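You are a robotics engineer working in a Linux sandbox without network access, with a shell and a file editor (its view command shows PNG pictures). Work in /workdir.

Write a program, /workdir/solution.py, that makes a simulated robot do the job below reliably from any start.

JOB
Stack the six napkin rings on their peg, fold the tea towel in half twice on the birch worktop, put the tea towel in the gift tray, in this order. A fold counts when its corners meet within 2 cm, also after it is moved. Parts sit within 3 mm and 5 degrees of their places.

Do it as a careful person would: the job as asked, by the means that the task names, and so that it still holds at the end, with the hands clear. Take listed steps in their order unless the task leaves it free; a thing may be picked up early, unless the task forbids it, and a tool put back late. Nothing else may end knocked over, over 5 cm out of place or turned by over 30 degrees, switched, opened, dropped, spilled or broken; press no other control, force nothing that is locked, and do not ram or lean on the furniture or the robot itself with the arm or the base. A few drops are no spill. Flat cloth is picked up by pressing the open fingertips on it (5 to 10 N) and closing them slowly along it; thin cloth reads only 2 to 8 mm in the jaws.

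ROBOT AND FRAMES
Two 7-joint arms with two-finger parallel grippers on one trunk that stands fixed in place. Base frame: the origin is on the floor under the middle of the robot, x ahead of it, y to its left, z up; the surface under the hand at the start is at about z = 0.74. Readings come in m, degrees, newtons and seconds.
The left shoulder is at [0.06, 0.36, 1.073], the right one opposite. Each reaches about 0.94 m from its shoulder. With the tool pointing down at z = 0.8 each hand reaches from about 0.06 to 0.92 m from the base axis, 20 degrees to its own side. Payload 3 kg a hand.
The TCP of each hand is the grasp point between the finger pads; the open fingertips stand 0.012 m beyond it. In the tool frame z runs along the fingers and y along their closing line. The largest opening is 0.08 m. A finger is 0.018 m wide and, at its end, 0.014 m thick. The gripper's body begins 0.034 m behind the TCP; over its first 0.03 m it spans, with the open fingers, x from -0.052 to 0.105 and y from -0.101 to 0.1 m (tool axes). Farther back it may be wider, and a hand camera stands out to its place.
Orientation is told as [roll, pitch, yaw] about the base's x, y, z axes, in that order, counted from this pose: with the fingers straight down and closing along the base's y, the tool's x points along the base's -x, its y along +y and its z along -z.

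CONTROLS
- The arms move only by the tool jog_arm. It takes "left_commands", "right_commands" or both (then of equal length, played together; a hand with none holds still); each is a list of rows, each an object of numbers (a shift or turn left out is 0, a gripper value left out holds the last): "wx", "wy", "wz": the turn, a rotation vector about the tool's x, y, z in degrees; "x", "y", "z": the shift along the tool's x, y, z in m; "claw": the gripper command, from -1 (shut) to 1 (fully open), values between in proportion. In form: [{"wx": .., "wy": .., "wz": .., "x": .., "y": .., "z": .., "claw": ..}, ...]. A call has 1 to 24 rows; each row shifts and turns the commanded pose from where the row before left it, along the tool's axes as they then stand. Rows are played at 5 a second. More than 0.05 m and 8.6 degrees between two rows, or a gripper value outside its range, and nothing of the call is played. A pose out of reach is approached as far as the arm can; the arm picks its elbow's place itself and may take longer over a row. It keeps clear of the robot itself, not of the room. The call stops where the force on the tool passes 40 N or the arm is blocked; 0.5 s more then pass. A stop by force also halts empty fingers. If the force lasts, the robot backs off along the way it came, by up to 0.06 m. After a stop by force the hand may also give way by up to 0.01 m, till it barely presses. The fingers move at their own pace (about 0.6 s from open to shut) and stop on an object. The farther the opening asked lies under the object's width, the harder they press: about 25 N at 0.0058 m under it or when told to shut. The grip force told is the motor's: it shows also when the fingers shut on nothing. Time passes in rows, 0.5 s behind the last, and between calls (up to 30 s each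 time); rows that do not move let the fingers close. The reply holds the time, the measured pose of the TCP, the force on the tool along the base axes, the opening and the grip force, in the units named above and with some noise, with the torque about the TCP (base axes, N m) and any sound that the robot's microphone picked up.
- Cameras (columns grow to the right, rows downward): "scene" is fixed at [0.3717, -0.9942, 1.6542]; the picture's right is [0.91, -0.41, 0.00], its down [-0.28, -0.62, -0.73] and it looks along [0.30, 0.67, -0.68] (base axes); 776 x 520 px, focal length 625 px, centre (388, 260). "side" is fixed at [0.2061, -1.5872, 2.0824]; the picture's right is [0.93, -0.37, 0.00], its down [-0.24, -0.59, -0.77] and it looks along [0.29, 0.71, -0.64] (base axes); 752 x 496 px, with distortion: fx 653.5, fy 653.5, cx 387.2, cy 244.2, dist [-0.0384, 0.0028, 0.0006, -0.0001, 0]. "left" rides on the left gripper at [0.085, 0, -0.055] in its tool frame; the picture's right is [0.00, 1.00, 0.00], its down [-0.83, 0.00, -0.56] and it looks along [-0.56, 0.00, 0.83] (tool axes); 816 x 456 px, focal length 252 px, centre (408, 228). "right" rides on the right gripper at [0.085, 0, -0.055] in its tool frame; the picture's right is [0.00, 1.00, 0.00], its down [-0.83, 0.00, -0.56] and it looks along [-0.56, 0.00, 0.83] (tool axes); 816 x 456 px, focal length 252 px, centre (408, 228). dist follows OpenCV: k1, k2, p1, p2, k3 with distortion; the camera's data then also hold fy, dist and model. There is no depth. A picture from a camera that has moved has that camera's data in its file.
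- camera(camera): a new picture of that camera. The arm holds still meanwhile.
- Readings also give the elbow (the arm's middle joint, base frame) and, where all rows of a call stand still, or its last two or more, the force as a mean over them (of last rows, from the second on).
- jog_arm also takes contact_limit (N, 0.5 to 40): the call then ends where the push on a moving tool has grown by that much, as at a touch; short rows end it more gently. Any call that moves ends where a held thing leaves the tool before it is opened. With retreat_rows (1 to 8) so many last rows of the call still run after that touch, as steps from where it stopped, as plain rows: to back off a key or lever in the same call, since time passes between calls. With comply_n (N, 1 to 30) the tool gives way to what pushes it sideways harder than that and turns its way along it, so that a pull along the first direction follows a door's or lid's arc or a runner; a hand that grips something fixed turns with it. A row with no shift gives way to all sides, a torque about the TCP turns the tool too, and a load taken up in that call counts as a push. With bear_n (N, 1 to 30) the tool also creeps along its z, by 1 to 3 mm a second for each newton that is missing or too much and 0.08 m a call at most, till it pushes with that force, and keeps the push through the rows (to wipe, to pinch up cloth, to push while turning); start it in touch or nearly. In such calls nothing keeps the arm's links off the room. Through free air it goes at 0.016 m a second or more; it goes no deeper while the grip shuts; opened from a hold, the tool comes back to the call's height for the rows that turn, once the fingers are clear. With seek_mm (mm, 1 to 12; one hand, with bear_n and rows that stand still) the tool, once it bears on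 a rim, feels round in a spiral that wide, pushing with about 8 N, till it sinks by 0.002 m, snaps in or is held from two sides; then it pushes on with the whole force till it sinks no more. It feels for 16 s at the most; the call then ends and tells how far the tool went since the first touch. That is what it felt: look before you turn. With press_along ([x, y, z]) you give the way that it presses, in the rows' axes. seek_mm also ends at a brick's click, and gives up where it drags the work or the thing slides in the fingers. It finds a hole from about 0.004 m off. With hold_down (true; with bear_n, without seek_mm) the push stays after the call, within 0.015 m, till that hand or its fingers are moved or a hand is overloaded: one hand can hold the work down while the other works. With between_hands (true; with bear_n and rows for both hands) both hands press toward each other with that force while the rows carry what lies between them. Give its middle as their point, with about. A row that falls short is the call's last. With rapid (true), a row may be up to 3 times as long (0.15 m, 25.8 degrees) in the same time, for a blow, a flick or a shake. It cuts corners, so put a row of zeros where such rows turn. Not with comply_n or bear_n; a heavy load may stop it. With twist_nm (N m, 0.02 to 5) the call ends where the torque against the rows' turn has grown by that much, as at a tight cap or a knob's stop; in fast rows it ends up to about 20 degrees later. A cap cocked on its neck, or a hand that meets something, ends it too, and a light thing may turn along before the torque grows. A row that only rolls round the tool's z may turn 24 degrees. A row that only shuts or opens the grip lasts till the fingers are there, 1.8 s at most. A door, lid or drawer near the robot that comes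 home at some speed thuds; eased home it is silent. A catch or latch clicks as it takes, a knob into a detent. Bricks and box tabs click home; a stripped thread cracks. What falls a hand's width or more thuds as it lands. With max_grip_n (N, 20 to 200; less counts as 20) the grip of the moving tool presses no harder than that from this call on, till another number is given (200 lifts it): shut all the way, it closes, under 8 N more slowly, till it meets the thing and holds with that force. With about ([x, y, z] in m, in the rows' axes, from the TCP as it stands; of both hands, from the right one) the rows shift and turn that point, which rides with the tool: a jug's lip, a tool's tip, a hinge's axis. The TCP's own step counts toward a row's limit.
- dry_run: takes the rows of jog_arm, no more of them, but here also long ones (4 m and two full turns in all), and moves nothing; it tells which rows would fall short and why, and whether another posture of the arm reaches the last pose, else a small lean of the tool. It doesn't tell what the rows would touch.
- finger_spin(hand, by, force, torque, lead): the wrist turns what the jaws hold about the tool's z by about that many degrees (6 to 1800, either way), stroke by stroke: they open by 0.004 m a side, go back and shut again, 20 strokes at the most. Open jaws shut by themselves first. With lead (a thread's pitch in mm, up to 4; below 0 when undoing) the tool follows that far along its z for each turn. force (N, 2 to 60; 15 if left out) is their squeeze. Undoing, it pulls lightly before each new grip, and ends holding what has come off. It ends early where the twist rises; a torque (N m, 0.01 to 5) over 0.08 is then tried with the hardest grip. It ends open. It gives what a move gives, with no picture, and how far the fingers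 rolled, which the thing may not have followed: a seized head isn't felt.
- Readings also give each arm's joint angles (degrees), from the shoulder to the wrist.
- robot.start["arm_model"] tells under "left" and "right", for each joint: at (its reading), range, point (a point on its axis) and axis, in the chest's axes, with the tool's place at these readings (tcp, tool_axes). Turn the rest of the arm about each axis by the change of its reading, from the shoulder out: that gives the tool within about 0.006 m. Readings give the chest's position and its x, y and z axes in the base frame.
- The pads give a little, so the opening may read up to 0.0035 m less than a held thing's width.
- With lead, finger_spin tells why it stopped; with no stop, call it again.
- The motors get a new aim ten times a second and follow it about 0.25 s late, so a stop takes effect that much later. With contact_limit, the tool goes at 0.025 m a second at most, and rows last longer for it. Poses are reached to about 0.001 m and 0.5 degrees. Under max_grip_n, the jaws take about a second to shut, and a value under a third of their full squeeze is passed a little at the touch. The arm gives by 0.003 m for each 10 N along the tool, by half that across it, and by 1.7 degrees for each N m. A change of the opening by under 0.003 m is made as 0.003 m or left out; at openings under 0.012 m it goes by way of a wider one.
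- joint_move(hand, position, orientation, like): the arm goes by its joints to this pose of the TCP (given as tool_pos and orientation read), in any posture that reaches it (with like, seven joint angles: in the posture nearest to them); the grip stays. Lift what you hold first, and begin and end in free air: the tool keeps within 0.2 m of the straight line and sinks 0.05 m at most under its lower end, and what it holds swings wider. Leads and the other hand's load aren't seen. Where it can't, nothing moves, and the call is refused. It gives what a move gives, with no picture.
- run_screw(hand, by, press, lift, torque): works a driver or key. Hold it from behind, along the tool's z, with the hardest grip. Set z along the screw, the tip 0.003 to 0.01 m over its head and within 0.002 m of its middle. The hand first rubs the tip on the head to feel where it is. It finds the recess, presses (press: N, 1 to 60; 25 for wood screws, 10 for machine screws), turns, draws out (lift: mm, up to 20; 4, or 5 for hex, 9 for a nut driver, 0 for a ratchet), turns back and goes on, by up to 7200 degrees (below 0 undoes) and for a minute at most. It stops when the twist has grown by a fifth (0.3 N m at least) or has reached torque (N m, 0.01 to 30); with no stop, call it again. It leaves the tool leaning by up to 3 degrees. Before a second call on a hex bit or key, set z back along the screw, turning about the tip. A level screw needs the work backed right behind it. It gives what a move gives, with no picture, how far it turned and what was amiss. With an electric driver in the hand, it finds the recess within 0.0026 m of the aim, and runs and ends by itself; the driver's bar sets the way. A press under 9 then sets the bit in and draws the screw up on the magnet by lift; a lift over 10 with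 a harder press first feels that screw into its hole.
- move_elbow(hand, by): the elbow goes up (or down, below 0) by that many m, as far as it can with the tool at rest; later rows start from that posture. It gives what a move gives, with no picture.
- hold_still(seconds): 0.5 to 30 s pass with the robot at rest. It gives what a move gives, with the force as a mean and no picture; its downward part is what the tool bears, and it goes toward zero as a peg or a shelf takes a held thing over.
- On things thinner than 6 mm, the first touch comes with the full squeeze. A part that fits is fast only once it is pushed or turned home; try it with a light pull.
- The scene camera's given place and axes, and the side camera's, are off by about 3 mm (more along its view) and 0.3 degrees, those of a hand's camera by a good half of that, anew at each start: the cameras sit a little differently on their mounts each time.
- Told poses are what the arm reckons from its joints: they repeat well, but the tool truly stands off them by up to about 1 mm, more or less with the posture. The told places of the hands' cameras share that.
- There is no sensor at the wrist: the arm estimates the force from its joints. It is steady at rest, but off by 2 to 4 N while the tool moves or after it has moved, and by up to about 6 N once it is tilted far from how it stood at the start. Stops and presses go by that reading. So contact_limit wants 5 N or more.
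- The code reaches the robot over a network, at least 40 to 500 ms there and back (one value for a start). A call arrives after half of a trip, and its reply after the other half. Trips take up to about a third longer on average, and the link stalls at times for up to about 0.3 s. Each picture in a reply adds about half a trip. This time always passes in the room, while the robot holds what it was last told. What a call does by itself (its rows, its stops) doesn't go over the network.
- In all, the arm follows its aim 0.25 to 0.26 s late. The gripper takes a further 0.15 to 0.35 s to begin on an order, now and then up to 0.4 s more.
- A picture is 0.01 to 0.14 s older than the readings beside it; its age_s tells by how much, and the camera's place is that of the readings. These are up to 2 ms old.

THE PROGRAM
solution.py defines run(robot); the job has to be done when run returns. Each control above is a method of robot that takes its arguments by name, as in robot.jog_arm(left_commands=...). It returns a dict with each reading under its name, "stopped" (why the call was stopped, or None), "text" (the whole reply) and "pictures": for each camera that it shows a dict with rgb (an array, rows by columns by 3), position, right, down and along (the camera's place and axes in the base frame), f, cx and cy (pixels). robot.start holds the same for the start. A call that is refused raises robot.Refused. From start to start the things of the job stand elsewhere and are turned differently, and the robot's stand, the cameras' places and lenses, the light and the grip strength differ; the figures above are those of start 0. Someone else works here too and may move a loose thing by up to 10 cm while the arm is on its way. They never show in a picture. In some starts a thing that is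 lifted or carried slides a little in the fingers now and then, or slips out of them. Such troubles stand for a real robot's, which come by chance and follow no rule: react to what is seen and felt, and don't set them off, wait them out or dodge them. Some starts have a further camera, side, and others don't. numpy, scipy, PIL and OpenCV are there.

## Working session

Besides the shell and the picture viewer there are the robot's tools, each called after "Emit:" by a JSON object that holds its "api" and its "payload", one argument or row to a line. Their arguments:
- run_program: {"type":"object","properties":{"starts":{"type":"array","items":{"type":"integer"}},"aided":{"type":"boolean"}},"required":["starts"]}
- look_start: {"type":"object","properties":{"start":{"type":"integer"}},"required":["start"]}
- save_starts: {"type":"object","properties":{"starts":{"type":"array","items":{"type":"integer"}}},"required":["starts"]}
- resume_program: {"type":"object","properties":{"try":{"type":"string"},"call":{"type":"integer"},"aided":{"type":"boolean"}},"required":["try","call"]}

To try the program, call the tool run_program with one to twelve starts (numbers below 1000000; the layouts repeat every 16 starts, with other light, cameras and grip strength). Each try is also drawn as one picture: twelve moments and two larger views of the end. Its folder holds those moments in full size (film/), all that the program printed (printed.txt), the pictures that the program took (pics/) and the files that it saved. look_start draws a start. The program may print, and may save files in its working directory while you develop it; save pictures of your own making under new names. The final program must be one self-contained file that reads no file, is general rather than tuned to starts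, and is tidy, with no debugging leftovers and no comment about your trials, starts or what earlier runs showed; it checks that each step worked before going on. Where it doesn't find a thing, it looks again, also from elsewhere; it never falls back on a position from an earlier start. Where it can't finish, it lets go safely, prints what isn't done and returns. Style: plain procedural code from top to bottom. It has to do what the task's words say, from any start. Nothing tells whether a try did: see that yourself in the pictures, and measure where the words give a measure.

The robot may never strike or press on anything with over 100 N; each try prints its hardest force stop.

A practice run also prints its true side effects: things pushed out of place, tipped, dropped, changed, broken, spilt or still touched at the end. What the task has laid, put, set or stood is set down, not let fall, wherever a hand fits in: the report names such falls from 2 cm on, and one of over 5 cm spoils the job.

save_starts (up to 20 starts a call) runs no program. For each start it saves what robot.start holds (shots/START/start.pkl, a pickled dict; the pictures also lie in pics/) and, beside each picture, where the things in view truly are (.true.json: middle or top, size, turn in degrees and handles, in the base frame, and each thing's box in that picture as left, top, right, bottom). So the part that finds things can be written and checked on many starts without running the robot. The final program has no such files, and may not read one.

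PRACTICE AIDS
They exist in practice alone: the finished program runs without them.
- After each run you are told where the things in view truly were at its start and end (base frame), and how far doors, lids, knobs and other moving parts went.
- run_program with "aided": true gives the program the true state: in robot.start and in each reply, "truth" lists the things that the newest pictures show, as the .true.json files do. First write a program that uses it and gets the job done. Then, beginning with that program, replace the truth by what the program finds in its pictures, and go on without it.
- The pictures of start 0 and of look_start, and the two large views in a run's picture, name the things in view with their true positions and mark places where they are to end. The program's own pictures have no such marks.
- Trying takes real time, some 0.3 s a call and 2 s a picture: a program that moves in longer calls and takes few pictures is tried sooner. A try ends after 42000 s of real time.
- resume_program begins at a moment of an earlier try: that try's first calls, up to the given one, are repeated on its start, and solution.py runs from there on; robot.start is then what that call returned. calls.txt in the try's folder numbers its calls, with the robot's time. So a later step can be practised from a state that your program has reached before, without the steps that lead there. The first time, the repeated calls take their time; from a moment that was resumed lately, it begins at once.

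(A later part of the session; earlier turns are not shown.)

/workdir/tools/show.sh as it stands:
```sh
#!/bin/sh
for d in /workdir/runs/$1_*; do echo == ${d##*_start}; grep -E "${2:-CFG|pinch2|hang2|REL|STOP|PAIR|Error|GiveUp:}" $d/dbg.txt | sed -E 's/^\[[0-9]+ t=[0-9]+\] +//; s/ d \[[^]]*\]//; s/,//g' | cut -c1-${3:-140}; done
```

Emit:
{"api": "run_program", "payload": {
  "starts": [1200,1201,1202,1207,1208,1209,1210,1211,1212,1214,1215,1230],
  "aided": true
}}

```text
start 1200: the program ran to its end; ended at 408 s after 242 calls; force stops 0; side effects: none; picture: runs/049_start1200/film.png
truly, at the start (base frame, m): napkin ring middle [0.39, 0.337, 0.757], turned 148.0 degrees; napkin ring middle [0.395, 0.437, 0.754], turned 158.0 degrees; napkin ring middle [0.504, 0.313, 0.758], turned -130.0 degrees; napkin ring middle [0.493, 0.432, 0.758], turned 113.0 degrees; napkin ring middle [0.608, 0.269, 0.757], turned 7.0 degrees; napkin ring middle [0.564, 0.432, 0.758], turned -92.0 degrees; tea towel middle [0.677, 0.07, 0.741], its own corners [[0.897, 0.261, 0.741], [0.569, 0.334, 0.75], [0.465, -0.113, 0.741], [0.792, -0.187, 0.741]], 100% lying open; birch worktop top [0.748, -0.01, 0.74], turned -90.0 degrees; gift tray top [0.568, -0.409, 0.744], turned -91.0 degrees; wooden peg middle [0.67, 0.355, 0.818], turned -90.0 degrees; ring board middle [0.553, 0.355, 0.744], turned -90.0 degrees
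truly, at the end (base frame, m): napkin ring middle [0.67, 0.356, 0.846], turned 160.0 degrees; napkin ring middle [0.669, 0.356, 0.864], turned -142.0 degrees; napkin ring middle [0.669, 0.355, 0.792], turned -128.0 degrees; napkin ring middle [0.669, 0.355, 0.828], turned 41.0 degrees; napkin ring middle [0.67, 0.356, 0.81], turned -26.0 degrees; napkin ring middle [0.67, 0.356, 0.774], turned -107.0 degrees; tea towel middle [0.56, -0.413, 0.749], its own corners [[0.492, -0.295, 0.764], [0.48, -0.318, 0.75], [0.474, -0.315, 0.748], [0.483, -0.299, 0.755]], 27% lying open; birch worktop top [0.748, -0.01, 0.74], turned -90.0 degrees; gift tray top [0.568, -0.416, 0.744], turned -91.0 degrees; wooden peg middle [0.67, 0.356, 0.818], turned -90.0 degrees; gift tray middle [0.568, -0.416, 0.752], turned -91.0 degrees; ring board middle [0.553, 0.355, 0.744], turned -90.0 degrees
truly, parts that move: pink box inner wall turns from 90 (shut) to 0 (open) degrees: 0 at the start, 0 to 0 on the way, 0 at the end; pink box right front ear turns from 90 (shut) to 0 (open) degrees: -0 at the start, -0 to -0 on the way, -0 at the end; pink box wall top turns from 90 (shut) to 0 (open) degrees: -0 at the start, -0 to -0 on the way, -0 at the end
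Done: the rings are on the peg and the folded towel lies in the tray.

start 1201: the program ran to its end; ended at 407 s after 232 calls; force stops 0; side effects: none; picture: runs/049_start1201/film.png
truly, at the start (base frame, m): napkin ring middle [0.289, 0.271, 0.757], turned -130.0 degrees; napkin ring middle [0.307, 0.39, 0.755], turned 133.0 degrees; napkin ring middle [0.438, 0.257, 0.758], turned 174.0 degrees; napkin ring middle [0.404, 0.347, 0.758], turned -60.0 degrees; napkin ring middle [0.511, 0.219, 0.756], turned -48.0 degrees; napkin ring middle [0.57, 0.392, 0.756], turned 92.0 degrees; tea towel middle [0.688, 0.034, 0.742], its own corners [[0.859, 0.268, 0.741], [0.526, 0.261, 0.768], [0.522, -0.19, 0.741], [0.851, -0.191, 0.757]], 100% lying open; birch worktop top [0.648, -0.06, 0.74], turned -90.0 degrees; gift tray top [0.48, -0.49, 0.744], turned -101.0 degrees; wooden peg middle [0.57, 0.305, 0.818], turned -90.0 degrees; ring board middle [0.453, 0.305, 0.744], turned -90.0 degrees
truly, at the end (base frame, m): napkin ring middle [0.569, 0.305, 0.864], turned -131.0 degrees; napkin ring middle [0.571, 0.305, 0.846], turned 169.0 degrees; napkin ring middle [0.569, 0.306, 0.81], turned -106.0 degrees; napkin ring middle [0.569, 0.305, 0.828], turned -120.0 degrees; napkin ring middle [0.571, 0.305, 0.792], turned 37.0 degrees; napkin ring middle [0.571, 0.305, 0.774], turned -168.0 degrees; tea towel middle [0.472, -0.493, 0.75], its own corners [[0.421, -0.361, 0.745], [0.405, -0.384, 0.75], [0.4, -0.383, 0.748], [0.409, -0.368, 0.747]], 26% lying open; birch worktop top [0.648, -0.06, 0.74], turned -90.0 degrees; gift tray top [0.479, -0.495, 0.744], turned -101.0 degrees; wooden peg middle [0.57, 0.305, 0.818], turned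 -90.0 degrees; gift tray middle [0.479, -0.495, 0.752], turned -101.0 degrees; ring board middle [0.453, 0.305, 0.744], turned -90.0 degrees
truly, parts that move: pink box inner wall turns from 90 (shut) to 0 (open) degrees: 0 at the start, 0 to 0 on the way, 0 at the end; pink box right front ear turns from 90 (shut) to 0 (open) degrees: -0 at the start, -0 to -0 on the way, -0 at the end; pink box wall top turns from 90 (shut) to 0 (open) degrees: -0 at the start, -0 to -0 on the way, -0 at the end
Done: the rings are on the peg and the folded towel lies in the tray.

start 1202: the program ran to its end; ended at 432 s after 243 calls; force stops 0; side effects: none; picture: runs/049_start1202/film.png
truly, at the start (base frame, m): napkin ring middle [0.29, 0.265, 0.757], turned 12.0 degrees; napkin ring middle [0.484, 0.213, 0.756], turned -96.0 degrees; napkin ring middle [0.41, 0.219, 0.757], turned 134.0 degrees; napkin ring middle [0.358, 0.365, 0.758], turned -51.0 degrees; napkin ring middle [0.546, 0.211, 0.755], turned 87.0 degrees; napkin ring middle [0.484, 0.363, 0.758], turned -107.0 degrees; tea towel middle [0.603, 0.044, 0.742], its own corners [[0.751, 0.294, 0.741], [0.417, 0.26, 0.75], [0.458, -0.196, 0.741], [0.793, -0.165, 0.741]], 100% lying open; birch worktop top [0.648, -0.06, 0.74], turned -90.0 degrees; gift tray top [0.512, -0.494, 0.744], turned -91.0 degrees; wooden peg middle [0.57, 0.303, 0.819], turned -90.0 degrees; ring board middle [0.453, 0.305, 0.744], turned -90.0 degrees
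truly, at the end (base frame, m): napkin ring middle [0.569, 0.304, 0.864], turned 69.0 degrees; napkin ring middle [0.569, 0.304, 0.828], turned -100.0 degrees; napkin ring middle [0.569, 0.303, 0.792], turned -148.0 degrees; napkin ring middle [0.571, 0.303, 0.846], turned -82.0 degrees; napkin ring middle [0.57, 0.303, 0.81], turned 84.0 degrees; napkin ring middle [0.569, 0.303, 0.774], turned -89.0 degrees; tea towel middle [0.506, -0.49, 0.751], its own corners [[0.445, -0.379, 0.771], [0.435, -0.39, 0.753], [0.43, -0.388, 0.752], [0.431, -0.381, 0.754]], 25% lying open; birch worktop top [0.648, -0.06, 0.74], turned -90.0 degrees; gift tray top [0.511, -0.5, 0.744], turned -91.0 degrees; wooden peg middle [0.57, 0.303, 0.818], turned -90.0 degrees; gift tray middle [0.511, -0.5, 0.752], turned -91.0 degrees; ring board middle [0.453, 0.305, 0.744], turned -90.0 degrees
truly, parts that move: pink box inner wall turns from 90 (shut) to 0 (open) degrees: 0 at the start, 0 to 0 on the way, 0 at the end; pink box wall top turns from 90 (shut) to 0 (open) degrees: -0 at the start, -0 to -0 on the way, -0 at the end
Done: the rings are on the peg and the folded towel lies in the tray.

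start 1207: the program ran to its end; ended at 454 s after 243 calls; force stops 0; side effects: none; picture: runs/049_start1207/film.png
truly, at the start (base frame, m): napkin ring middle [0.359, 0.253, 0.758], turned -152.0 degrees; napkin ring middle [0.354, 0.367, 0.758], turned 29.0 degrees; napkin ring middle [0.454, 0.263, 0.758], turned -130.0 degrees; napkin ring middle [0.454, 0.347, 0.758], turned -61.0 degrees; napkin ring middle [0.579, 0.218, 0.757], turned -15.0 degrees; napkin ring middle [0.598, 0.392, 0.756], turned -46.0 degrees; tea towel middle [0.646, 0.064, 0.742], its own corners [[0.816, 0.3, 0.741], [0.48, 0.297, 0.75], [0.481, -0.163, 0.741], [0.817, -0.161, 0.741]], 100% lying open; birch worktop top [0.698, -0.06, 0.74], turned -90.0 degrees; gift tray top [0.504, -0.473, 0.744], turned -101.0 degrees; wooden peg middle [0.614, 0.282, 0.82], turned -97.0 degrees; ring board middle [0.503, 0.305, 0.744], turned -90.0 degrees; gift tray middle [0.504, -0.473, 0.752], turned -101.0 degrees
truly, at the end (base frame, m): napkin ring middle [0.614, 0.281, 0.846], turned -172.0 degrees; napkin ring middle [0.614, 0.281, 0.864], turned 15.0 degrees; napkin ring middle [0.613, 0.281, 0.792], turned -54.0 degrees; napkin ring middle [0.614, 0.281, 0.81], turned -100.0 degrees; napkin ring middle [0.614, 0.281, 0.828], turned 3.0 degrees; napkin ring middle [0.614, 0.281, 0.774], turned 44.0 degrees; tea towel middle [0.499, -0.48, 0.75], its own corners [[0.448, -0.35, 0.745], [0.448, -0.363, 0.75], [0.44, -0.362, 0.748], [0.44, -0.355, 0.746]], 25% lying open; birch worktop top [0.698, -0.06, 0.74], turned -90.0 degrees; gift tray top [0.503, -0.483, 0.744], turned -101.0 degrees; wooden peg middle [0.614, 0.281, 0.818], turned -97.0 degrees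; gift tray middle [0.503, -0.483, 0.752], turned -101.0 degrees; ring board middle [0.503, 0.305, 0.744], turned -90.0 degrees
truly, parts that move: pink box inner wall turns from 90 (shut) to 0 (open) degrees: 0 at the start, 0 to 0 on the way, 0 at the end; pink box wall top turns from 90 (shut) to 0 (open) degrees: -0 at the start, -0 to -0 on the way, -0 at the end
Done: the rings are on the peg and the folded towel lies in the tray.

start 1208: the program ran to its end; ended at 445 s after 260 calls; force stops 0; side effects: none; picture: runs/049_start1208/film.png
truly, at the start (base frame, m): napkin ring middle [0.307, 0.413, 0.758], turned -69.0 degrees; napkin ring middle [0.29, 0.497, 0.757], turned -50.0 degrees; napkin ring middle [0.415, 0.412, 0.758], turned 127.0 degrees; napkin ring middle [0.397, 0.544, 0.755], turned -93.0 degrees; napkin ring middle [0.509, 0.37, 0.758], turned 179.0 degrees; napkin ring middle [0.482, 0.497, 0.758], turned 80.0 degrees; tea towel middle [0.604, 0.188, 0.741], its own corners [[0.824, 0.379, 0.741], [0.497, 0.452, 0.75], [0.391, 0.006, 0.741], [0.719, -0.07, 0.741]], 100% lying open; birch worktop top [0.648, 0.09, 0.74], turned -90.0 degrees; gift tray top [0.483, -0.333, 0.744], turned -81.0 degrees; wooden peg middle [0.554, 0.445, 0.819], turned -94.0 degrees; ring board middle [0.453, 0.455, 0.744], turned -90.0 degrees
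truly, at the end (base frame, m): napkin ring middle [0.551, 0.446, 0.846], turned -97.0 degrees; napkin ring middle [0.552, 0.448, 0.864], turned -39.0 degrees; napkin ring middle [0.551, 0.447, 0.792], turned 127.0 degrees; napkin ring middle [0.551, 0.447, 0.81], turned -173.0 degrees; napkin ring middle [0.551, 0.446, 0.828], turned 148.0 degrees; napkin ring middle [0.551, 0.446, 0.774], turned 101.0 degrees; tea towel middle [0.475, -0.339, 0.75], its own corners [[0.392, -0.234, 0.745], [0.385, -0.249, 0.75], [0.379, -0.247, 0.748], [0.377, -0.239, 0.747]], 26% lying open; birch worktop top [0.648, 0.09, 0.74], turned -90.0 degrees; gift tray top [0.484, -0.341, 0.744], turned -81.0 degrees; wooden peg middle [0.552, 0.446, 0.818], turned -93.0 degrees; gift tray middle [0.484, -0.341, 0.752], turned -81.0 degrees; ring board middle [0.453, 0.455, 0.744], turned -90.0 degrees
truly, parts that move: pink box inner wall turns from 90 (shut) to 0 (open) degrees: 0 at the start, 0 to 0 on the way, 0 at the end
Done: the rings are on the peg and the folded towel lies in the tray.

start 1209: the program ran to its end; ended at 399 s after 228 calls; force stops 0; side effects: none; picture: runs/049_start1209/film.png
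truly, at the start (base frame, m): napkin ring middle [0.656, 0.45, 0.754], turned -15.0 degrees; napkin ring middle [0.384, 0.434, 0.754], turned -39.0 degrees; napkin ring middle [0.414, 0.361, 0.758], turned -98.0 degrees; napkin ring middle [0.541, 0.346, 0.758], turned 7.0 degrees; napkin ring middle [0.407, 0.272, 0.756], turned 164.0 degrees; napkin ring middle [0.508, 0.266, 0.756], turned 85.0 degrees; tea towel middle [0.65, 0.077, 0.741], its own corners [[0.841, 0.296, 0.741], [0.506, 0.323, 0.75], [0.465, -0.134, 0.741], [0.8, -0.163, 0.741]], 100% lying open; birch worktop top [0.748, -0.01, 0.74], turned -90.0 degrees; gift tray top [0.538, -0.428, 0.744], turned -99.0 degrees; wooden peg middle [0.67, 0.355, 0.818], turned -90.0 degrees; ring board middle [0.553, 0.355, 0.744], turned -90.0 degrees
truly, at the end (base frame, m): napkin ring middle [0.668, 0.355, 0.774], turned 94.0 degrees; napkin ring middle [0.666, 0.355, 0.864], turned 1.0 degrees; napkin ring middle [0.667, 0.355, 0.828], turned -165.0 degrees; napkin ring middle [0.668, 0.356, 0.792], turned -45.0 degrees; napkin ring middle [0.669, 0.354, 0.846], turned -96.0 degrees; napkin ring middle [0.668, 0.356, 0.81], turned 55.0 degrees; tea towel middle [0.539, -0.427, 0.752], its own corners [[0.487, -0.302, 0.745], [0.479, -0.325, 0.75], [0.471, -0.318, 0.748], [0.472, -0.309, 0.747]], 24% lying open; birch worktop top [0.748, -0.01, 0.74], turned -90.0 degrees; gift tray top [0.538, -0.43, 0.744], turned -99.0 degrees; wooden peg middle [0.668, 0.355, 0.818], turned -90.0 degrees; gift tray middle [0.538, -0.43, 0.752], turned -99.0 degrees; ring board middle [0.553, 0.355, 0.744], turned -90.0 degrees
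truly, parts that move: pink box inner wall turns from 90 (shut) to 0 (open) degrees: 0 at the start, 0 to 0 on the way, 0 at the end; pink box wall top turns from 90 (shut) to 0 (open) degrees: -0 at the start, -0 to -0 on the way, -0 at the end
Done: the rings are on the peg and the folded towel lies in the tray.

start 1210: the program ran to its end; ended at 473 s after 215 calls; force stops 1, the hardest at 40 N; side effects: none; picture: runs/049_start1210/film.png
truly, at the start (base frame, m): napkin ring middle [0.302, 0.423, 0.758], turned 164.0 degrees; napkin ring middle [0.28, 0.531, 0.754], turned 173.0 degrees; napkin ring middle [0.397, 0.393, 0.758], turned -40.0 degrees; napkin ring middle [0.404, 0.497, 0.758], turned -60.0 degrees; napkin ring middle [0.469, 0.359, 0.754], turned -175.0 degrees; napkin ring middle [0.483, 0.531, 0.758], turned 170.0 degrees; tea towel middle [0.664, 0.173, 0.741], its own corners [[0.82, 0.418, 0.741], [0.484, 0.395, 0.752], [0.512, -0.063, 0.741], [0.845, -0.041, 0.747]], 100% lying open; birch worktop top [0.648, 0.09, 0.74], turned -90.0 degrees; gift tray top [0.5, -0.344, 0.744], turned -96.0 degrees; wooden peg middle [0.57, 0.455, 0.818], turned -90.0 degrees; ring board middle [0.453, 0.455, 0.744], turned -90.0 degrees
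truly, at the end (base frame, m): napkin ring middle [0.57, 0.456, 0.846], turned 174.0 degrees; napkin ring middle [0.569, 0.456, 0.864], turned -167.0 degrees; napkin ring middle [0.569, 0.456, 0.828], turned -104.0 degrees; napkin ring middle [0.57, 0.455, 0.81], turned -53.0 degrees; napkin ring middle [0.569, 0.455, 0.792], turned -169.0 degrees; napkin ring middle [0.57, 0.456, 0.774], turned 169.0 degrees; tea towel middle [0.494, -0.345, 0.751], its own corners [[0.435, -0.218, 0.755], [0.424, -0.252, 0.75], [0.418, -0.245, 0.748], [0.418, -0.228, 0.748]], 25% lying open; birch worktop top [0.648, 0.09, 0.74], turned -90.0 degrees; gift tray top [0.5, -0.345, 0.744], turned -96.0 degrees; gift tray middle [0.5, -0.345, 0.752], turned -96.0 degrees; wooden peg middle [0.57, 0.455, 0.818], turned -90.0 degrees; ring board middle [0.453, 0.455, 0.744], turned -90.0 degrees
truly, parts that move: pink box inner wall turns from 90 (shut) to 0 (open) degrees: 0 at the start, 0 to 0 on the way, 0 at the end; pink box wall top turns from 90 (shut) to 0 (open) degrees: -0 at the start, -0 to -0 on the way, -0 at the end; pink box right front ear turns from 90 (shut) to 0 (open) degrees: -0 at the start, -0 to -0 on the way, -0 at the end
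Done: the rings are on the peg and the folded towel lies in the tray.

start 1211: the program ran to its end; ended at 402 s after 229 calls; force stops 0; side effects: none; picture: runs/049_start1211/film.png
truly, at the start (base frame, m): napkin ring middle [0.39, 0.25, 0.757], turned -177.0 degrees; napkin ring middle [0.388, 0.387, 0.754], turned 5.0 degrees; napkin ring middle [0.503, 0.22, 0.757], turned -115.0 degrees; napkin ring middle [0.451, 0.359, 0.758], turned 85.0 degrees; napkin ring middle [0.596, 0.217, 0.757], turned 147.0 degrees; napkin ring middle [0.617, 0.394, 0.755], turned -157.0 degrees; tea towel middle [0.705, 0.051, 0.742], its own corners [[0.899, 0.268, 0.741], [0.565, 0.299, 0.75], [0.517, -0.157, 0.741], [0.851, -0.191, 0.741]], 100% lying open; birch worktop top [0.748, -0.06, 0.74], turned -90.0 degrees; gift tray top [0.559, -0.47, 0.744], turned -84.0 degrees; wooden peg middle [0.664, 0.285, 0.82], turned -91.0 degrees; ring board middle [0.553, 0.305, 0.744], turned -90.0 degrees; gift tray middle [0.559, -0.47, 0.752], turned -84.0 degrees
truly, at the end (base frame, m): napkin ring middle [0.665, 0.287, 0.846], turned 173.0 degrees; napkin ring middle [0.665, 0.287, 0.864], turned 53.0 degrees; napkin ring middle [0.663, 0.287, 0.792], turned -30.0 degrees; napkin ring middle [0.664, 0.287, 0.828], turned 55.0 degrees; napkin ring middle [0.664, 0.287, 0.81], turned 176.0 degrees; napkin ring middle [0.664, 0.287, 0.774], turned 127.0 degrees; tea towel middle [0.555, -0.475, 0.749], its own corners [[0.467, -0.366, 0.745], [0.466, -0.38, 0.749], [0.46, -0.384, 0.748], [0.459, -0.38, 0.747]], 26% lying open; birch worktop top [0.748, -0.06, 0.74], turned -90.0 degrees; gift tray top [0.56, -0.474, 0.744], turned -84.0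 degrees; wooden peg middle [0.664, 0.287, 0.818], turned -90.0 degrees; gift tray middle [0.56, -0.474, 0.752], turned -84.0 degrees; ring board middle [0.553, 0.305, 0.744], turned -90.0 degrees
truly, parts that move: pink box inner wall turns from 90 (shut) to 0 (open) degrees: 0 at the start, 0 to 0 on the way, 0 at the end; pink box wall top turns from 90 (shut) to 0 (open) degrees: -0 at the start, -0 to -0 on the way, -0 at the end
Done: the rings are on the peg and the folded towel lies in the tray.

start 1212: the program ran to its end; ended at 457 s after 240 calls; force stops 0; side effects: none; picture: runs/049_start1212/film.png
truly, at the start (base frame, m): napkin ring middle [0.355, 0.416, 0.758], turned -118.0 degrees; napkin ring middle [0.354, 0.53, 0.756], turned -72.0 degrees; napkin ring middle [0.454, 0.413, 0.758], turned -130.0 degrees; napkin ring middle [0.43, 0.545, 0.755], turned -129.0 degrees; napkin ring middle [0.532, 0.413, 0.758], turned 10.0 degrees; napkin ring middle [0.563, 0.548, 0.755], turned 91.0 degrees; tea towel middle [0.687, 0.198, 0.741], its own corners [[0.912, 0.383, 0.741], [0.585, 0.464, 0.75], [0.469, 0.022, 0.741], [0.795, -0.063, 0.741]], 100% lying open; birch worktop top [0.698, 0.09, 0.74], turned -90.0 degrees; gift tray top [0.518, -0.337, 0.744], turned -98.0 degrees; wooden peg middle [0.647, 0.46, 0.819], turned -117.0 degrees; ring board middle [0.503, 0.455, 0.744], turned -90.0 degrees
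truly, at the end (base frame, m): napkin ring middle [0.646, 0.459, 0.846], turned -178.0 degrees; napkin ring middle [0.646, 0.459, 0.864], turned -21.0 degrees; napkin ring middle [0.645, 0.459, 0.81], turned 164.0 degrees; napkin ring middle [0.645, 0.459, 0.828], turned -47.0 degrees; napkin ring middle [0.647, 0.46, 0.774], turned -39.0 degrees; napkin ring middle [0.645, 0.46, 0.792], turned -178.0 degrees; tea towel middle [0.51, -0.338, 0.749], its own corners [[0.447, -0.213, 0.745], [0.439, -0.234, 0.75], [0.432, -0.231, 0.748], [0.436, -0.221, 0.747]], 26% lying open; birch worktop top [0.698, 0.09, 0.74], turned -90.0 degrees; gift tray top [0.517, -0.34, 0.744], turned -98.0 degrees; gift tray middle [0.517, -0.34, 0.752], turned -98.0 degrees; wooden peg middle [0.646, 0.459, 0.818], turned -117.0 degrees; ring board middle [0.503, 0.455, 0.744], turned -90.0 degrees
truly, parts that move: pink box inner wall turns from 90 (shut) to 0 (open) degrees: 0 at the start, 0 to 0 on the way, 0 at the end; pink box right front ear turns from 90 (shut) to 0 (open) degrees: -0 at the start, -0 to -0 on the way, -0 at the end; pink box wall top turns from 90 (shut) to 0 (open) degrees: -0 at the start, -0 to -0 on the way, -0 at the end
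Done: the rings are on the peg and the folded towel lies in the tray.

start 1214: the program ran to its end; ended at 484 s after 231 calls; force stops 0; side effects: none; picture: runs/049_start1214/film.png
truly, at the start (base frame, m): napkin ring middle [0.381, 0.271, 0.755], turned 112.0 degrees; napkin ring middle [0.426, 0.347, 0.758], turned 160.0 degrees; napkin ring middle [0.469, 0.216, 0.755], turned 92.0 degrees; napkin ring middle [0.504, 0.347, 0.758], turned -60.0 degrees; napkin ring middle [0.581, 0.263, 0.759], turned 9.0 degrees; napkin ring middle [0.582, 0.347, 0.758], turned 80.0 degrees; tea towel middle [0.667, 0.009, 0.741], its own corners [[0.864, 0.223, 0.741], [0.53, 0.259, 0.75], [0.476, -0.197, 0.741], [0.81, -0.235, 0.741]], 100% lying open; birch worktop top [0.748, -0.06, 0.74], turned -90.0 degrees; gift tray top [0.567, -0.487, 0.744], turned -85.0 degrees; ring board middle [0.553, 0.305, 0.744], turned -90.0 degrees; wooden peg middle [0.67, 0.305, 0.818], turned -90.0 degrees
truly, at the end (base frame, m): napkin ring middle [0.671, 0.306, 0.864], turned 124.0 degrees; napkin ring middle [0.669, 0.305, 0.846], turned 109.0 degrees; napkin ring middle [0.669, 0.306, 0.828], turned -178.0 degrees; napkin ring middle [0.669, 0.306, 0.81], turned -101.0 degrees; napkin ring middle [0.671, 0.305, 0.774], turned 4.0 degrees; napkin ring middle [0.67, 0.306, 0.792], turned 90.0 degrees; tea towel middle [0.565, -0.499, 0.749], its own corners [[0.492, -0.39, 0.773], [0.477, -0.416, 0.75], [0.471, -0.414, 0.748], [0.471, -0.396, 0.75]], 26% lying open; birch worktop top [0.748, -0.06, 0.74], turned -90.0 degrees; gift tray top [0.568, -0.504, 0.744], turned -85.0 degrees; wooden peg middle [0.67, 0.305, 0.818], turned -90.0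 degrees; gift tray middle [0.568, -0.504, 0.752], turned -85.0 degrees; ring board middle [0.553, 0.305, 0.744], turned -90.0 degrees
truly, parts that move: pink box inner wall turns from 90 (shut) to 0 (open) degrees: 0 at the start, 0 to 0 on the way, 0 at the end; pink box right front ear turns from 90 (shut) to 0 (open) degrees: -0 at the start, -0 to -0 on the way, -0 at the end; pink box wall top turns from 90 (shut) to 0 (open) degrees: -0 at the start, -0 to -0 on the way, -0 at the end
Done: the rings are on the peg and the folded towel lies in the tray.

start 1215: the program ran to its end; ended at 434 s after 227 calls; force stops 0; side effects: none; picture: runs/049_start1215/film.png
truly, at the start (base frame, m): napkin ring middle [0.326, 0.229, 0.754], turned 1.0 degrees; napkin ring middle [0.408, 0.23, 0.758], turned -162.0 degrees; napkin ring middle [0.493, 0.27, 0.759], turned 40.0 degrees; napkin ring middle [0.428, 0.371, 0.758], turned 22.0 degrees; napkin ring middle [0.595, 0.214, 0.756], turned -114.0 degrees; napkin ring middle [0.524, 0.398, 0.755], turned 9.0 degrees; tea towel middle [0.635, 0.043, 0.742], its own corners [[0.834, 0.256, 0.741], [0.501, 0.295, 0.75], [0.442, -0.16, 0.741], [0.776, -0.202, 0.741]], 100% lying open; birch worktop top [0.698, -0.06, 0.74], turned -90.0 degrees; gift tray top [0.481, -0.413, 0.744], turned -92.0 degrees; wooden peg middle [0.615, 0.294, 0.819], turned -90.0 degrees; ring board middle [0.503, 0.305, 0.744], turned -90.0 degrees
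truly, at the end (base frame, m): napkin ring middle [0.615, 0.297, 0.864], turned -5.0 degrees; napkin ring middle [0.615, 0.297, 0.846], turned -162.0 degrees; napkin ring middle [0.614, 0.296, 0.792], turned 76.0 degrees; napkin ring middle [0.614, 0.296, 0.828], turned -38.0 degrees; napkin ring middle [0.615, 0.296, 0.81], turned -118.0 degrees; napkin ring middle [0.615, 0.297, 0.774], turned -66.0 degrees; tea towel middle [0.474, -0.415, 0.75], its own corners [[0.41, -0.296, 0.751], [0.401, -0.319, 0.75], [0.393, -0.313, 0.748], [0.393, -0.298, 0.75]], 26% lying open; birch worktop top [0.698, -0.06, 0.74], turned -90.0 degrees; gift tray top [0.481, -0.419, 0.744], turned -92.0 degrees; wooden peg middle [0.615, 0.296, 0.818], turned -90.0 degrees; gift tray middle [0.481, -0.419, 0.752], turned -92.0 degrees; ring board middle [0.503, 0.305, 0.744], turned -90.0 degrees
Done: the rings are on the peg and the folded towel lies in the tray.

start 1230: the program ran to its end; ended at 386 s after 219 calls; force stops 0; side effects: none; picture: runs/049_start1230/film.png
truly, at the start (base frame, m): napkin ring middle [0.381, 0.271, 0.755], turned 112.0 degrees; napkin ring middle [0.426, 0.347, 0.758], turned 160.0 degrees; napkin ring middle [0.469, 0.216, 0.755], turned 92.0 degrees; napkin ring middle [0.504, 0.347, 0.758], turned -60.0 degrees; napkin ring middle [0.581, 0.263, 0.759], turned 9.0 degrees; napkin ring middle [0.582, 0.347, 0.758], turned 80.0 degrees; tea towel middle [0.667, 0.009, 0.741], its own corners [[0.864, 0.223, 0.741], [0.53, 0.259, 0.75], [0.476, -0.197, 0.741], [0.81, -0.235, 0.741]], 100% lying open; birch worktop top [0.748, -0.06, 0.74], turned -90.0 degrees; gift tray top [0.567, -0.487, 0.744], turned -85.0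 degrees; wooden peg middle [0.67, 0.305, 0.818], turned -90.0 degrees; ring board middle [0.553, 0.305, 0.744], turned -90.0 degrees
truly, at the end (base frame, m): napkin ring middle [0.67, 0.305, 0.864], turned 110.0 degrees; napkin ring middle [0.669, 0.306, 0.846], turned 103.0 degrees; napkin ring middle [0.67, 0.306, 0.828], turned 171.0 degrees; napkin ring middle [0.669, 0.306, 0.81], turned -83.0 degrees; napkin ring middle [0.669, 0.306, 0.774], turned -5.0 degrees; napkin ring middle [0.669, 0.305, 0.792], turned 88.0 degrees; tea towel middle [0.563, -0.487, 0.751], its own corners [[0.473, -0.386, 0.745], [0.472, -0.401, 0.75], [0.464, -0.404, 0.748], [0.465, -0.396, 0.747]], 24% lying open; birch worktop top [0.748, -0.06, 0.74], turned -90.0 degrees; gift tray top [0.568, -0.491, 0.744], turned -85.0 degrees; wooden peg middle [0.67, 0.306, 0.818], turned -90.0 degrees; gift tray middle [0.568, -0.491, 0.752], turned -85.0 degrees; ring board middle [0.553, 0.305, 0.744], turned -90.0 degrees
truly, parts that move: pink box inner wall turns from 90 (shut) to 0 (open) degrees: 0 at the start, 0 to 0 on the way, 0 at the end; pink box wall top turns from 90 (shut) to 0 (open) degrees: -0 at the start, -0 to -0 on the way, -0 at the end; pink box front wall turns from 90 (shut) to 0 (open) degrees: -0 at the start, -0 to -0 on the way, -0 at the end
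Done: the rings are on the peg and the folded towel lies in the tray.
```

```bash
cd /workdir; tools/show.sh 049 "REL (free|before|gripped|in|end)|STOP|PAIR|Error|grip |\] W " 110 | cut -c1-90
```

```text
== 1200
STOP jog_arm {'contact_limit': 6} stopped in row 4 (left hand): the force on the tool chan
STOP jog_arm {'contact_limit': 8} stopped in row 3 (left hand): the force on the tool chan
PAIR c0-c3 [2 1] c1-c2 [3 -2]
REL free long [-4 -6 4 4] side [4 -1 -3 -1] max 11 top 24
REL before long [-4 -5 5 4] side [5 -1 -3 -1] max 12 top 24
grip True 8.2
REL gripped long [-4 -5 4 5] side [6 -4 -2 0] max 12 top 36
W 5.5
REL in long [-8 1 8 0] side [9 -9 -5 6] max 30 top 41
STOP jog_arm {'contact_limit': 12} stopped in row 4 (right hand): the force on the tool ch
REL end long [-10 2 8 -1] side [12 -11 -8 8] max 31 top 29
== 1201
STOP jog_arm {'contact_limit': 8} stopped in row 2 (left hand): the force on the tool chan
STOP jog_arm {'contact_limit': 6} stopped in row 7 (left hand): the force on the tool chan
PAIR c0-c3 [2 1] c1-c2 [1 -1]
REL free long [-5 -5 5 5] side [4 0 -3 0] max 13 top 26
REL before long [-5 -5 4 5] side [3 -1 -3 0] max 11 top 24
grip True 4.8
REL gripped long [-4 -5 4 5] side [4 -4 -2 2] max 12 top 42
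W 4.5
REL in long [-8 -1 6 2] side [15 -10 -11 6] max 30 top 53
REL end long [-10 2 7 1] side [15 -11 -11 6] max 31 top 39
== 1202
PAIR c0-c3 [1 1] c1-c2 [1 -1]
REL free long [-6 -5 5 5] side [4 -2 -5 2] max 15 top 28
REL before long [-5 -5 6 5] side [4 -2 -5 2] max 15 top 27
grip True 7.0
REL gripped long [-5 -5 5 5] side [6 -7 -3 4] max 15 top 37
W 7.0
REL in long [-8 -2 6 5] side [7 -8 -3 4] max 29 top 47
REL end long [-10 0 5 4] side [6 -6 -4 3] max 26 top 42
== 1207
STOP jog_arm {'contact_limit': 8} stopped in row 2 (left hand): the force on the tool chan
PAIR c0-c3 [2 1] c1-c2 [4 -2]
REL free long [-6 -5 5 5] side [4 -2 -4 1] max 14 top 25
REL before long [-6 -5 5 6] side [4 -2 -3 2] max 13 top 24
grip True 6.2
REL gripped long [-5 -6 5 6] side [6 -5 -4 3] max 15 top 39
W 5.5
REL in long [-2 -6 4 4] side [9 -6 -4 2] max 17 top 49
REL end long [-2 -5 3 4] side [8 -5 -5 2] max 15 top 35
== 1208
STOP jog_arm {'contact_limit': 6} stopped in row 3 (left hand): the force on the tool chan
STOP jog_arm {'contact_limit': 8} stopped in row 3 (left hand): the force on the tool chan
PAIR c0-c3 [1 0] c1-c2 [2 -2]
REL free long [-3 -6 3 5] side [2 -1 -2 2] max 12 top 25
REL before long [-3 -6 4 5] side [2 -2 -2 2] max 12 top 26
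grip True 4.5
REL gripped long [-3 -7 4 5] side [3 -4 -2 3] max 14 top 44
W 3.9
REL in long [-4 -5 4 5] side [13 -10 -5 3] max 23 top 54
REL end long [-10 -1 5 6] side [7 -7 -4 4] max 19 top 38
== 1209
STOP jog_arm {'contact_limit': 6} stopped in row 3 (left hand): the force on the tool chan
PAIR c0-c3 [1 0] c1-c2 [3 -2]
REL free long [-8 -4 5 7] side [5 -2 -3 -1] max 16 top 24
REL before long [-8 -4 5 7] side [5 -2 -3 0] max 15 top 23
grip True 8.1
REL gripped long [-8 -5 6 7] side [7 -5 -3 1] max 17 top 41
W 7.0
REL in long [-7 -5 5 7] side [12 -10 -4 2] max 22 top 50
REL end long [-8 -4 5 6] side [13 -11 -5 4] max 25 top 43
== 1210
STOP jog_arm {'contact_limit': 8} stopped in row 3 (left hand): the force on the tool chan
PAIR c0-c3 [2 2] c1-c2 [2 -2]
REL free long [-6 -6 4 6] side [9 -7 -7 4] max 19 top 28
REL before long [-6 -5 5 6] side [9 -7 -6 5] max 19 top 28
grip True 7.8
REL gripped long [-6 -5 4 7] side [12 -13 -5 7] max 26 top 38
W 7.3
REL in long [-8 -3 5 7] side [18 -17 -9 8] max 37 top 48
STOP jog_arm {'bear_n': 6} stopped in row 17 (right hand): the force on the tool passed it
REL end long [-9 -2 5 7] side [19 -16 -10 7] max 36 top 41
== 1211
PAIR c0-c3 [2 0] c1-c2 [2 -1]
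REL free long [-4 -6 5 6] side [4 0 -3 0] max 12 top 28
REL before long [-5 -6 5 6] side [4 0 -3 0] max 12 top 25
grip True 8.7
REL gripped long [-4 -6 4 6] side [5 -2 -2 0] max 13 top 40
W 8.4
REL in long [-5 -5 5 5] side [11 -4 -6 -2] max 20 top 46
REL end long [-5 -3 4 4] side [11 -3 -6 -2] max 20 top 34
== 1212
PAIR c0-c3 [3 1] c1-c2 [3 -2]
REL free long [-6 -5 4 6] side [5 -2 -4 1] max 13 top 24
REL before long [-6 -5 4 6] side [5 -2 -3 0] max 13 top 24
grip True 12.1
REL gripped long [-5 -6 5 6] side [5 -4 -2 1] max 13 top 47
W 7.8
REL in long [-5 -3 5 4] side [13 -8 -9 4] max 24 top 51
STOP jog_arm {'contact_limit': 12} stopped in row 4 (right hand): the force on the tool ch
REL end long [-7 -2 6 3] side [13 -9 -7 3] max 24 top 29
== 1214
STOP jog_arm {'contact_limit': 8} stopped in row 3 (left hand): the force on the tool chan
STOP jog_arm {'contact_limit': 8} stopped in row 2 (left hand): the force on the tool chan
PAIR c0-c3 [2 1] c1-c2 [2 -2]
REL free long [-4 -6 4 6] side [9 -7 -8 6] max 19 top 27
REL before long [-5 -6 4 6] side [8 -7 -8 7] max 19 top 28
grip True 6.2
REL gripped long [-4 -6 4 6] side [10 -11 -7 7] max 22 top 36
W 5.5
REL in long [-14 0 8 6] side [16 -15 -10 9] max 44 top 46
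REL end long [-15 2 8 6] side [13 -12 -9 9] max 41 top 33
== 1215
PAIR c0-c3 [0 2] c1-c2 [1 -3]
REL free long [-7 -5 6 8] side [5 -4 -5 5] max 17 top 26
REL before long [-9 -5 6 7] side [4 -5 -4 5] max 17 top 26
grip True 4.1
REL gripped long [-8 -6 6 7] side [7 -9 -4 6] max 20 top 44
W 4.1
REL in long [-10 -3 6 7] side [14 -15 -6 8] max 30 top 54
REL end long [-10 -2 6 7] side [11 -12 -7 8] max 25 top 39
== 1230
PAIR c0-c3 [1 1] c1-c2 [3 -2]
REL free long [-5 -5 5 6] side [5 -1 -4 -1] max 13 top 25
REL before long [-5 -5 5 5] side [3 -1 -3 0] max 13 top 25
grip True 5.6
REL gripped long [-5 -4 4 5] side [5 -3 -2 1] max 12 top 39
W 5.4
REL in long [-5 -4 5 4] side [10 -4 -7 1] max 19 top 47
REL end long [-5 -3 5 3] side [10 -5 -7 1] max 20 top 41
```

```bash
cd /workdir; cat > tools/last.py <<'E'
import sys,glob
from PIL import Image
# last.py cam idx crop scale cols runs...
cam,idx=sys.argv[1],[int(i) for i in sys.argv[2].split(',')]; box=tuple(int(i) for i in sys.argv[3].split(',')); k=float(sys.argv[4]); cols=int(sys.argv[5])
ims=[]
for run in sys.argv[6:]:
    for d in sorted(glob.glob('/workdir/runs/%s*'%run)):
        fs=sorted([f for f in glob.glob(d+'/pics/*.png') if cam in f.split('/')[-1]],key=lambda f:int(f.split('/')[-1].split('_')[0]))
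        for i in idx:
            m=Image.open(fs[i]).crop(box); ims.append(m.resize((int(m.width*k),int(m.height*k)),Image.LANCZOS))
w,h=ims[0].size; M=Image.new('RGB',(w*cols,h*((len(ims)+cols-1)//cols)))
for i,m in enumerate(ims): M.paste(m,(i%cols*w,i//cols*h))
M.save('/workdir/view/a.png'); print(M.size)
E
python3 tools/last.py right -1 260,40,560,280 1.3 4 049; ls runs/049_start1211/pics | tail -12
```

```text
(1560, 936)
250_right.json
250_right.png
255_right.json
255_right.png
258_scene.json
258_scene.png
260_right.json
260_right.png
263_right.json
263_right.png
265_right.json
265_right.png
```

View /workdir/view/a.png

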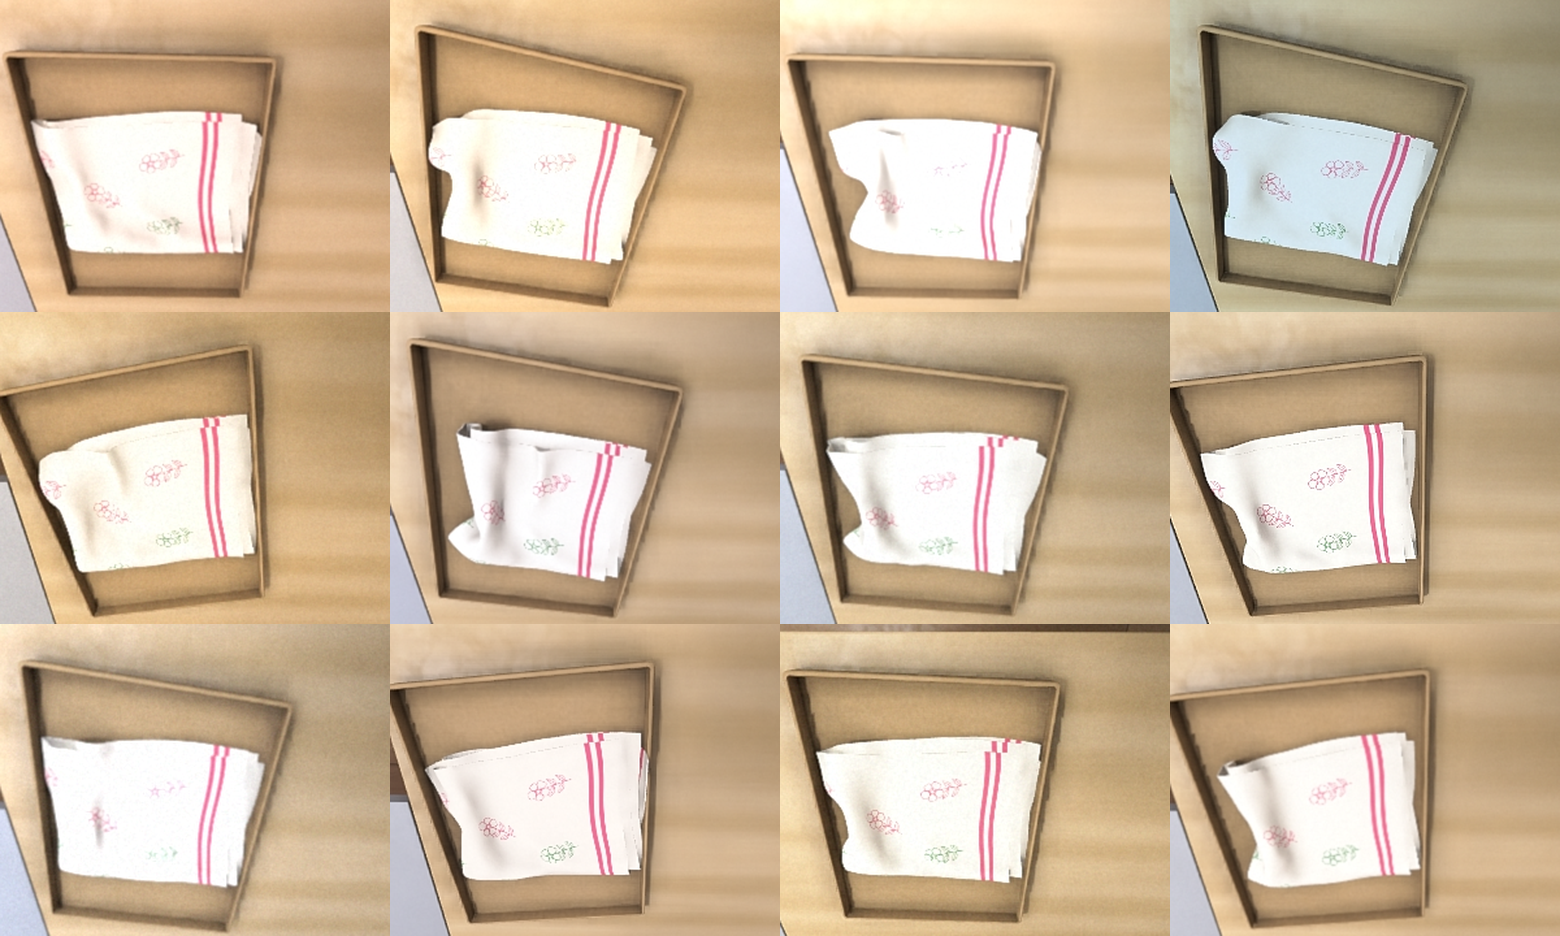

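```bash
cd /workdir; tools/show.sh 041 "CFG2|REL (hang|free)|pinch2" 100 | paste - - - - - | sed -E 's/REL //g; s/across.*w \[/w [/; s/\t/ | /g' | cut -c1-230; for s in 1210 1214 1215 1211 1201; do grep -h "pinch2" runs/049_start$s/dbg.txt | cut -c1-150; done
```

```text
== 1002 | CFG2 -0.005 0.009 0.03 0.022 0 0.0 0.08 | pinch2 w [7.2 5.9] | hang long [-16 8 8 0] side [-10 9 11 -12] max 33 top 198 | free long [-5 -6 6 5] side [-13 13 15 -14] max 30 top 31
== 1018 | CFG2 -0.005 0.009 0.03 0.022 50 0.0 0.08 | pinch2 w [6.8 6.1] | hang long [-16 11 11 -5] side [-6 4 5 -3] max 31 top 196 | free long [-9 -3 6 5] side [-7 8 7 -8] max 21 top 35
== 1034 | CFG2 -0.005 -0.005 0.03 0.022 0 0.0 0.08 | pinch2 w [7.4 7.4] | hang long [-8 6 5 -1] side [6 -4 -6 3] max 20 top 200 | free long [-11 -3 7 7] side [8 -4 -7 2] max 24 top 21
== 1050 | CFG2 -0.005 0.009 0.03 0.022 0 0.0 0.08 | pinch2 w [6.9 3.3] | hang long [-14 9 9 -4] side [-8 8 9 -10] max 31 top 198 | free long [-5 -6 5 5] side [-9 11 10 -12] max 26 top 23
== 1066 | CFG2 -0.005 -0.005 0.03 0.022 -50 0.0 0.08 | pinch2 w [7.6 12.0] | hang long [-15 10 8 -4] side [1 -3 -1 3] max 27 top 195 | free long [-6 -6 4 8] side [2 -3 -2 2] max 15 top 29
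== 1082 | CFG2 -0.005 -0.005 0.03 0.022 0 0.0 0.08 | pinch2 w [7.2 6.8] | hang long [-10 4 3 1] side [5 -5 -5 4] max 20 top 196 | free long [-4 -5 5 6] side [7 -5 -6 4] max 15 top 27
== 1098 | CFG2 -0.005 0.009 0.03 0.022 0 0.0 0.08 | pinch2 w [6.5 5.0] | hang long [-10 7 6 -2] side [-6 7 6 -7] max 26 top 196 | free long [-5 -6 4 5] side [-7 9 7 -9] max 21 top 25
== 1114 | CFG2 -0.005 0.009 0.03 0.022 50 0.0 0.08 | pinch2 w [7.6 7.2] | hang long [-12 8 9 -4] side [-3 4 5 -6] max 25 top 197 | free long [-5 -6 5 5] side [-5 7 6 -8] max 19 top 22
== 938 | CFG2 -0.005 -0.005 0.03 0.022 0 0.0 0.08 | pinch2 w [6.9 5.1] | hang long [-10 5 5 -1] side [7 -5 -5 3] max 22 top 195 | free long [-7 -5 6 5] side [7 -5 -5 3] max 18 top 24
== 954 | CFG2 -0.005 0.009 0.03 0.022 0 0.0 0.08 | pinch2 w [7.0 8.9] | hang long [-13 8 8 -4] side [-1 2 4 -4] max 24 top 200 | free long [-7 -4 5 4] side [-3 5 6 -7] max 15 top 25
== 970 | CFG2 -0.005 -0.005 0.03 0.022 -50 0.0 0.08 | pinch2 w [6.6 4.2] | hang long [-16 14 13 -9] side [2 -4 -2 4] max 32 top 195 | free long [-2 -6 3 6] side [2 -3 1 1] max 13 top 32
== 986 | CFG2 -0.005 -0.005 0.03 0.022 0 0.0 0.08 | pinch2 w [6.1 5.1] | hang long [-10 4 2 4] side [5 -5 -3 3] max 19 top 197 | free long [-6 -4 5 5] side [3 -4 -3 3] max 13 top 24
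[171 t=365] pinch2 across [136, -128, -133, 137] along [24, 13, 14, 22] z [3, 3, 1, 1] w [6.9, 7.3]
[172 t=346] pinch2 across [135, -128, -131, 139] along [25, 13, 15, 23] z [3, 3, 1, 1] w [6.9, 3.6]
[183 t=330] pinch2 across [138, -126, -129, 140] along [22, 13, 15, 21] z [3, 3, 1, 1] w [7.0, 6.3]
[185 t=316] pinch2 across [135, -128, -133, 137] along [27, 15, 16, 25] z [3, 3, 1, 1] w [6.7, 5.0]
[187 t=319] pinch2 across [138, -126, -130, 139] along [24, 14, 15, 22] z [3, 3, 1, 1] w [6.9, 7.5]
```

```bash
cd /workdir; python3 - <<'E'
import glob,re,pickle
from PIL import Image
ims=[]
for s in (1201,1209,1211,1212,1214,1230):
    d='runs/049_start%d'%s
    fs=sorted(glob.glob(d+'/pics/*.png'),key=lambda f:int(f.split('/')[-1].split('_')[0]))
    k=max(i for i,f in enumerate(fs) if 'scene' in f)
    ims.append(Image.open(fs[k-1]).crop((200,150,616,430)))
    ims.append(Image.open(fs[k+1]).crop((200,150,616,430)))
M=Image.new('RGB',(416*4,280*3))
for i,m in enumerate(ims): M.paste(m,(i%4*416,i//4*280))
M.save('view/a.png')
E
grep -h "pinch1" runs/049_*/dbg.txt | sed -E 's/.* w //' | tr '\n' ' '
```

```text
[2.1, 2.1] [2.1, 2.1] [2.1, 2.1] [2.3, 2.0] [2.2, 2.2] [2.2, 2.1] [2.1, 2.1] [2.2, 2.2] [2.3, 2.0] [2.1, 2.0] [2.2, 2.2] [2.2, 2.0] 
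```

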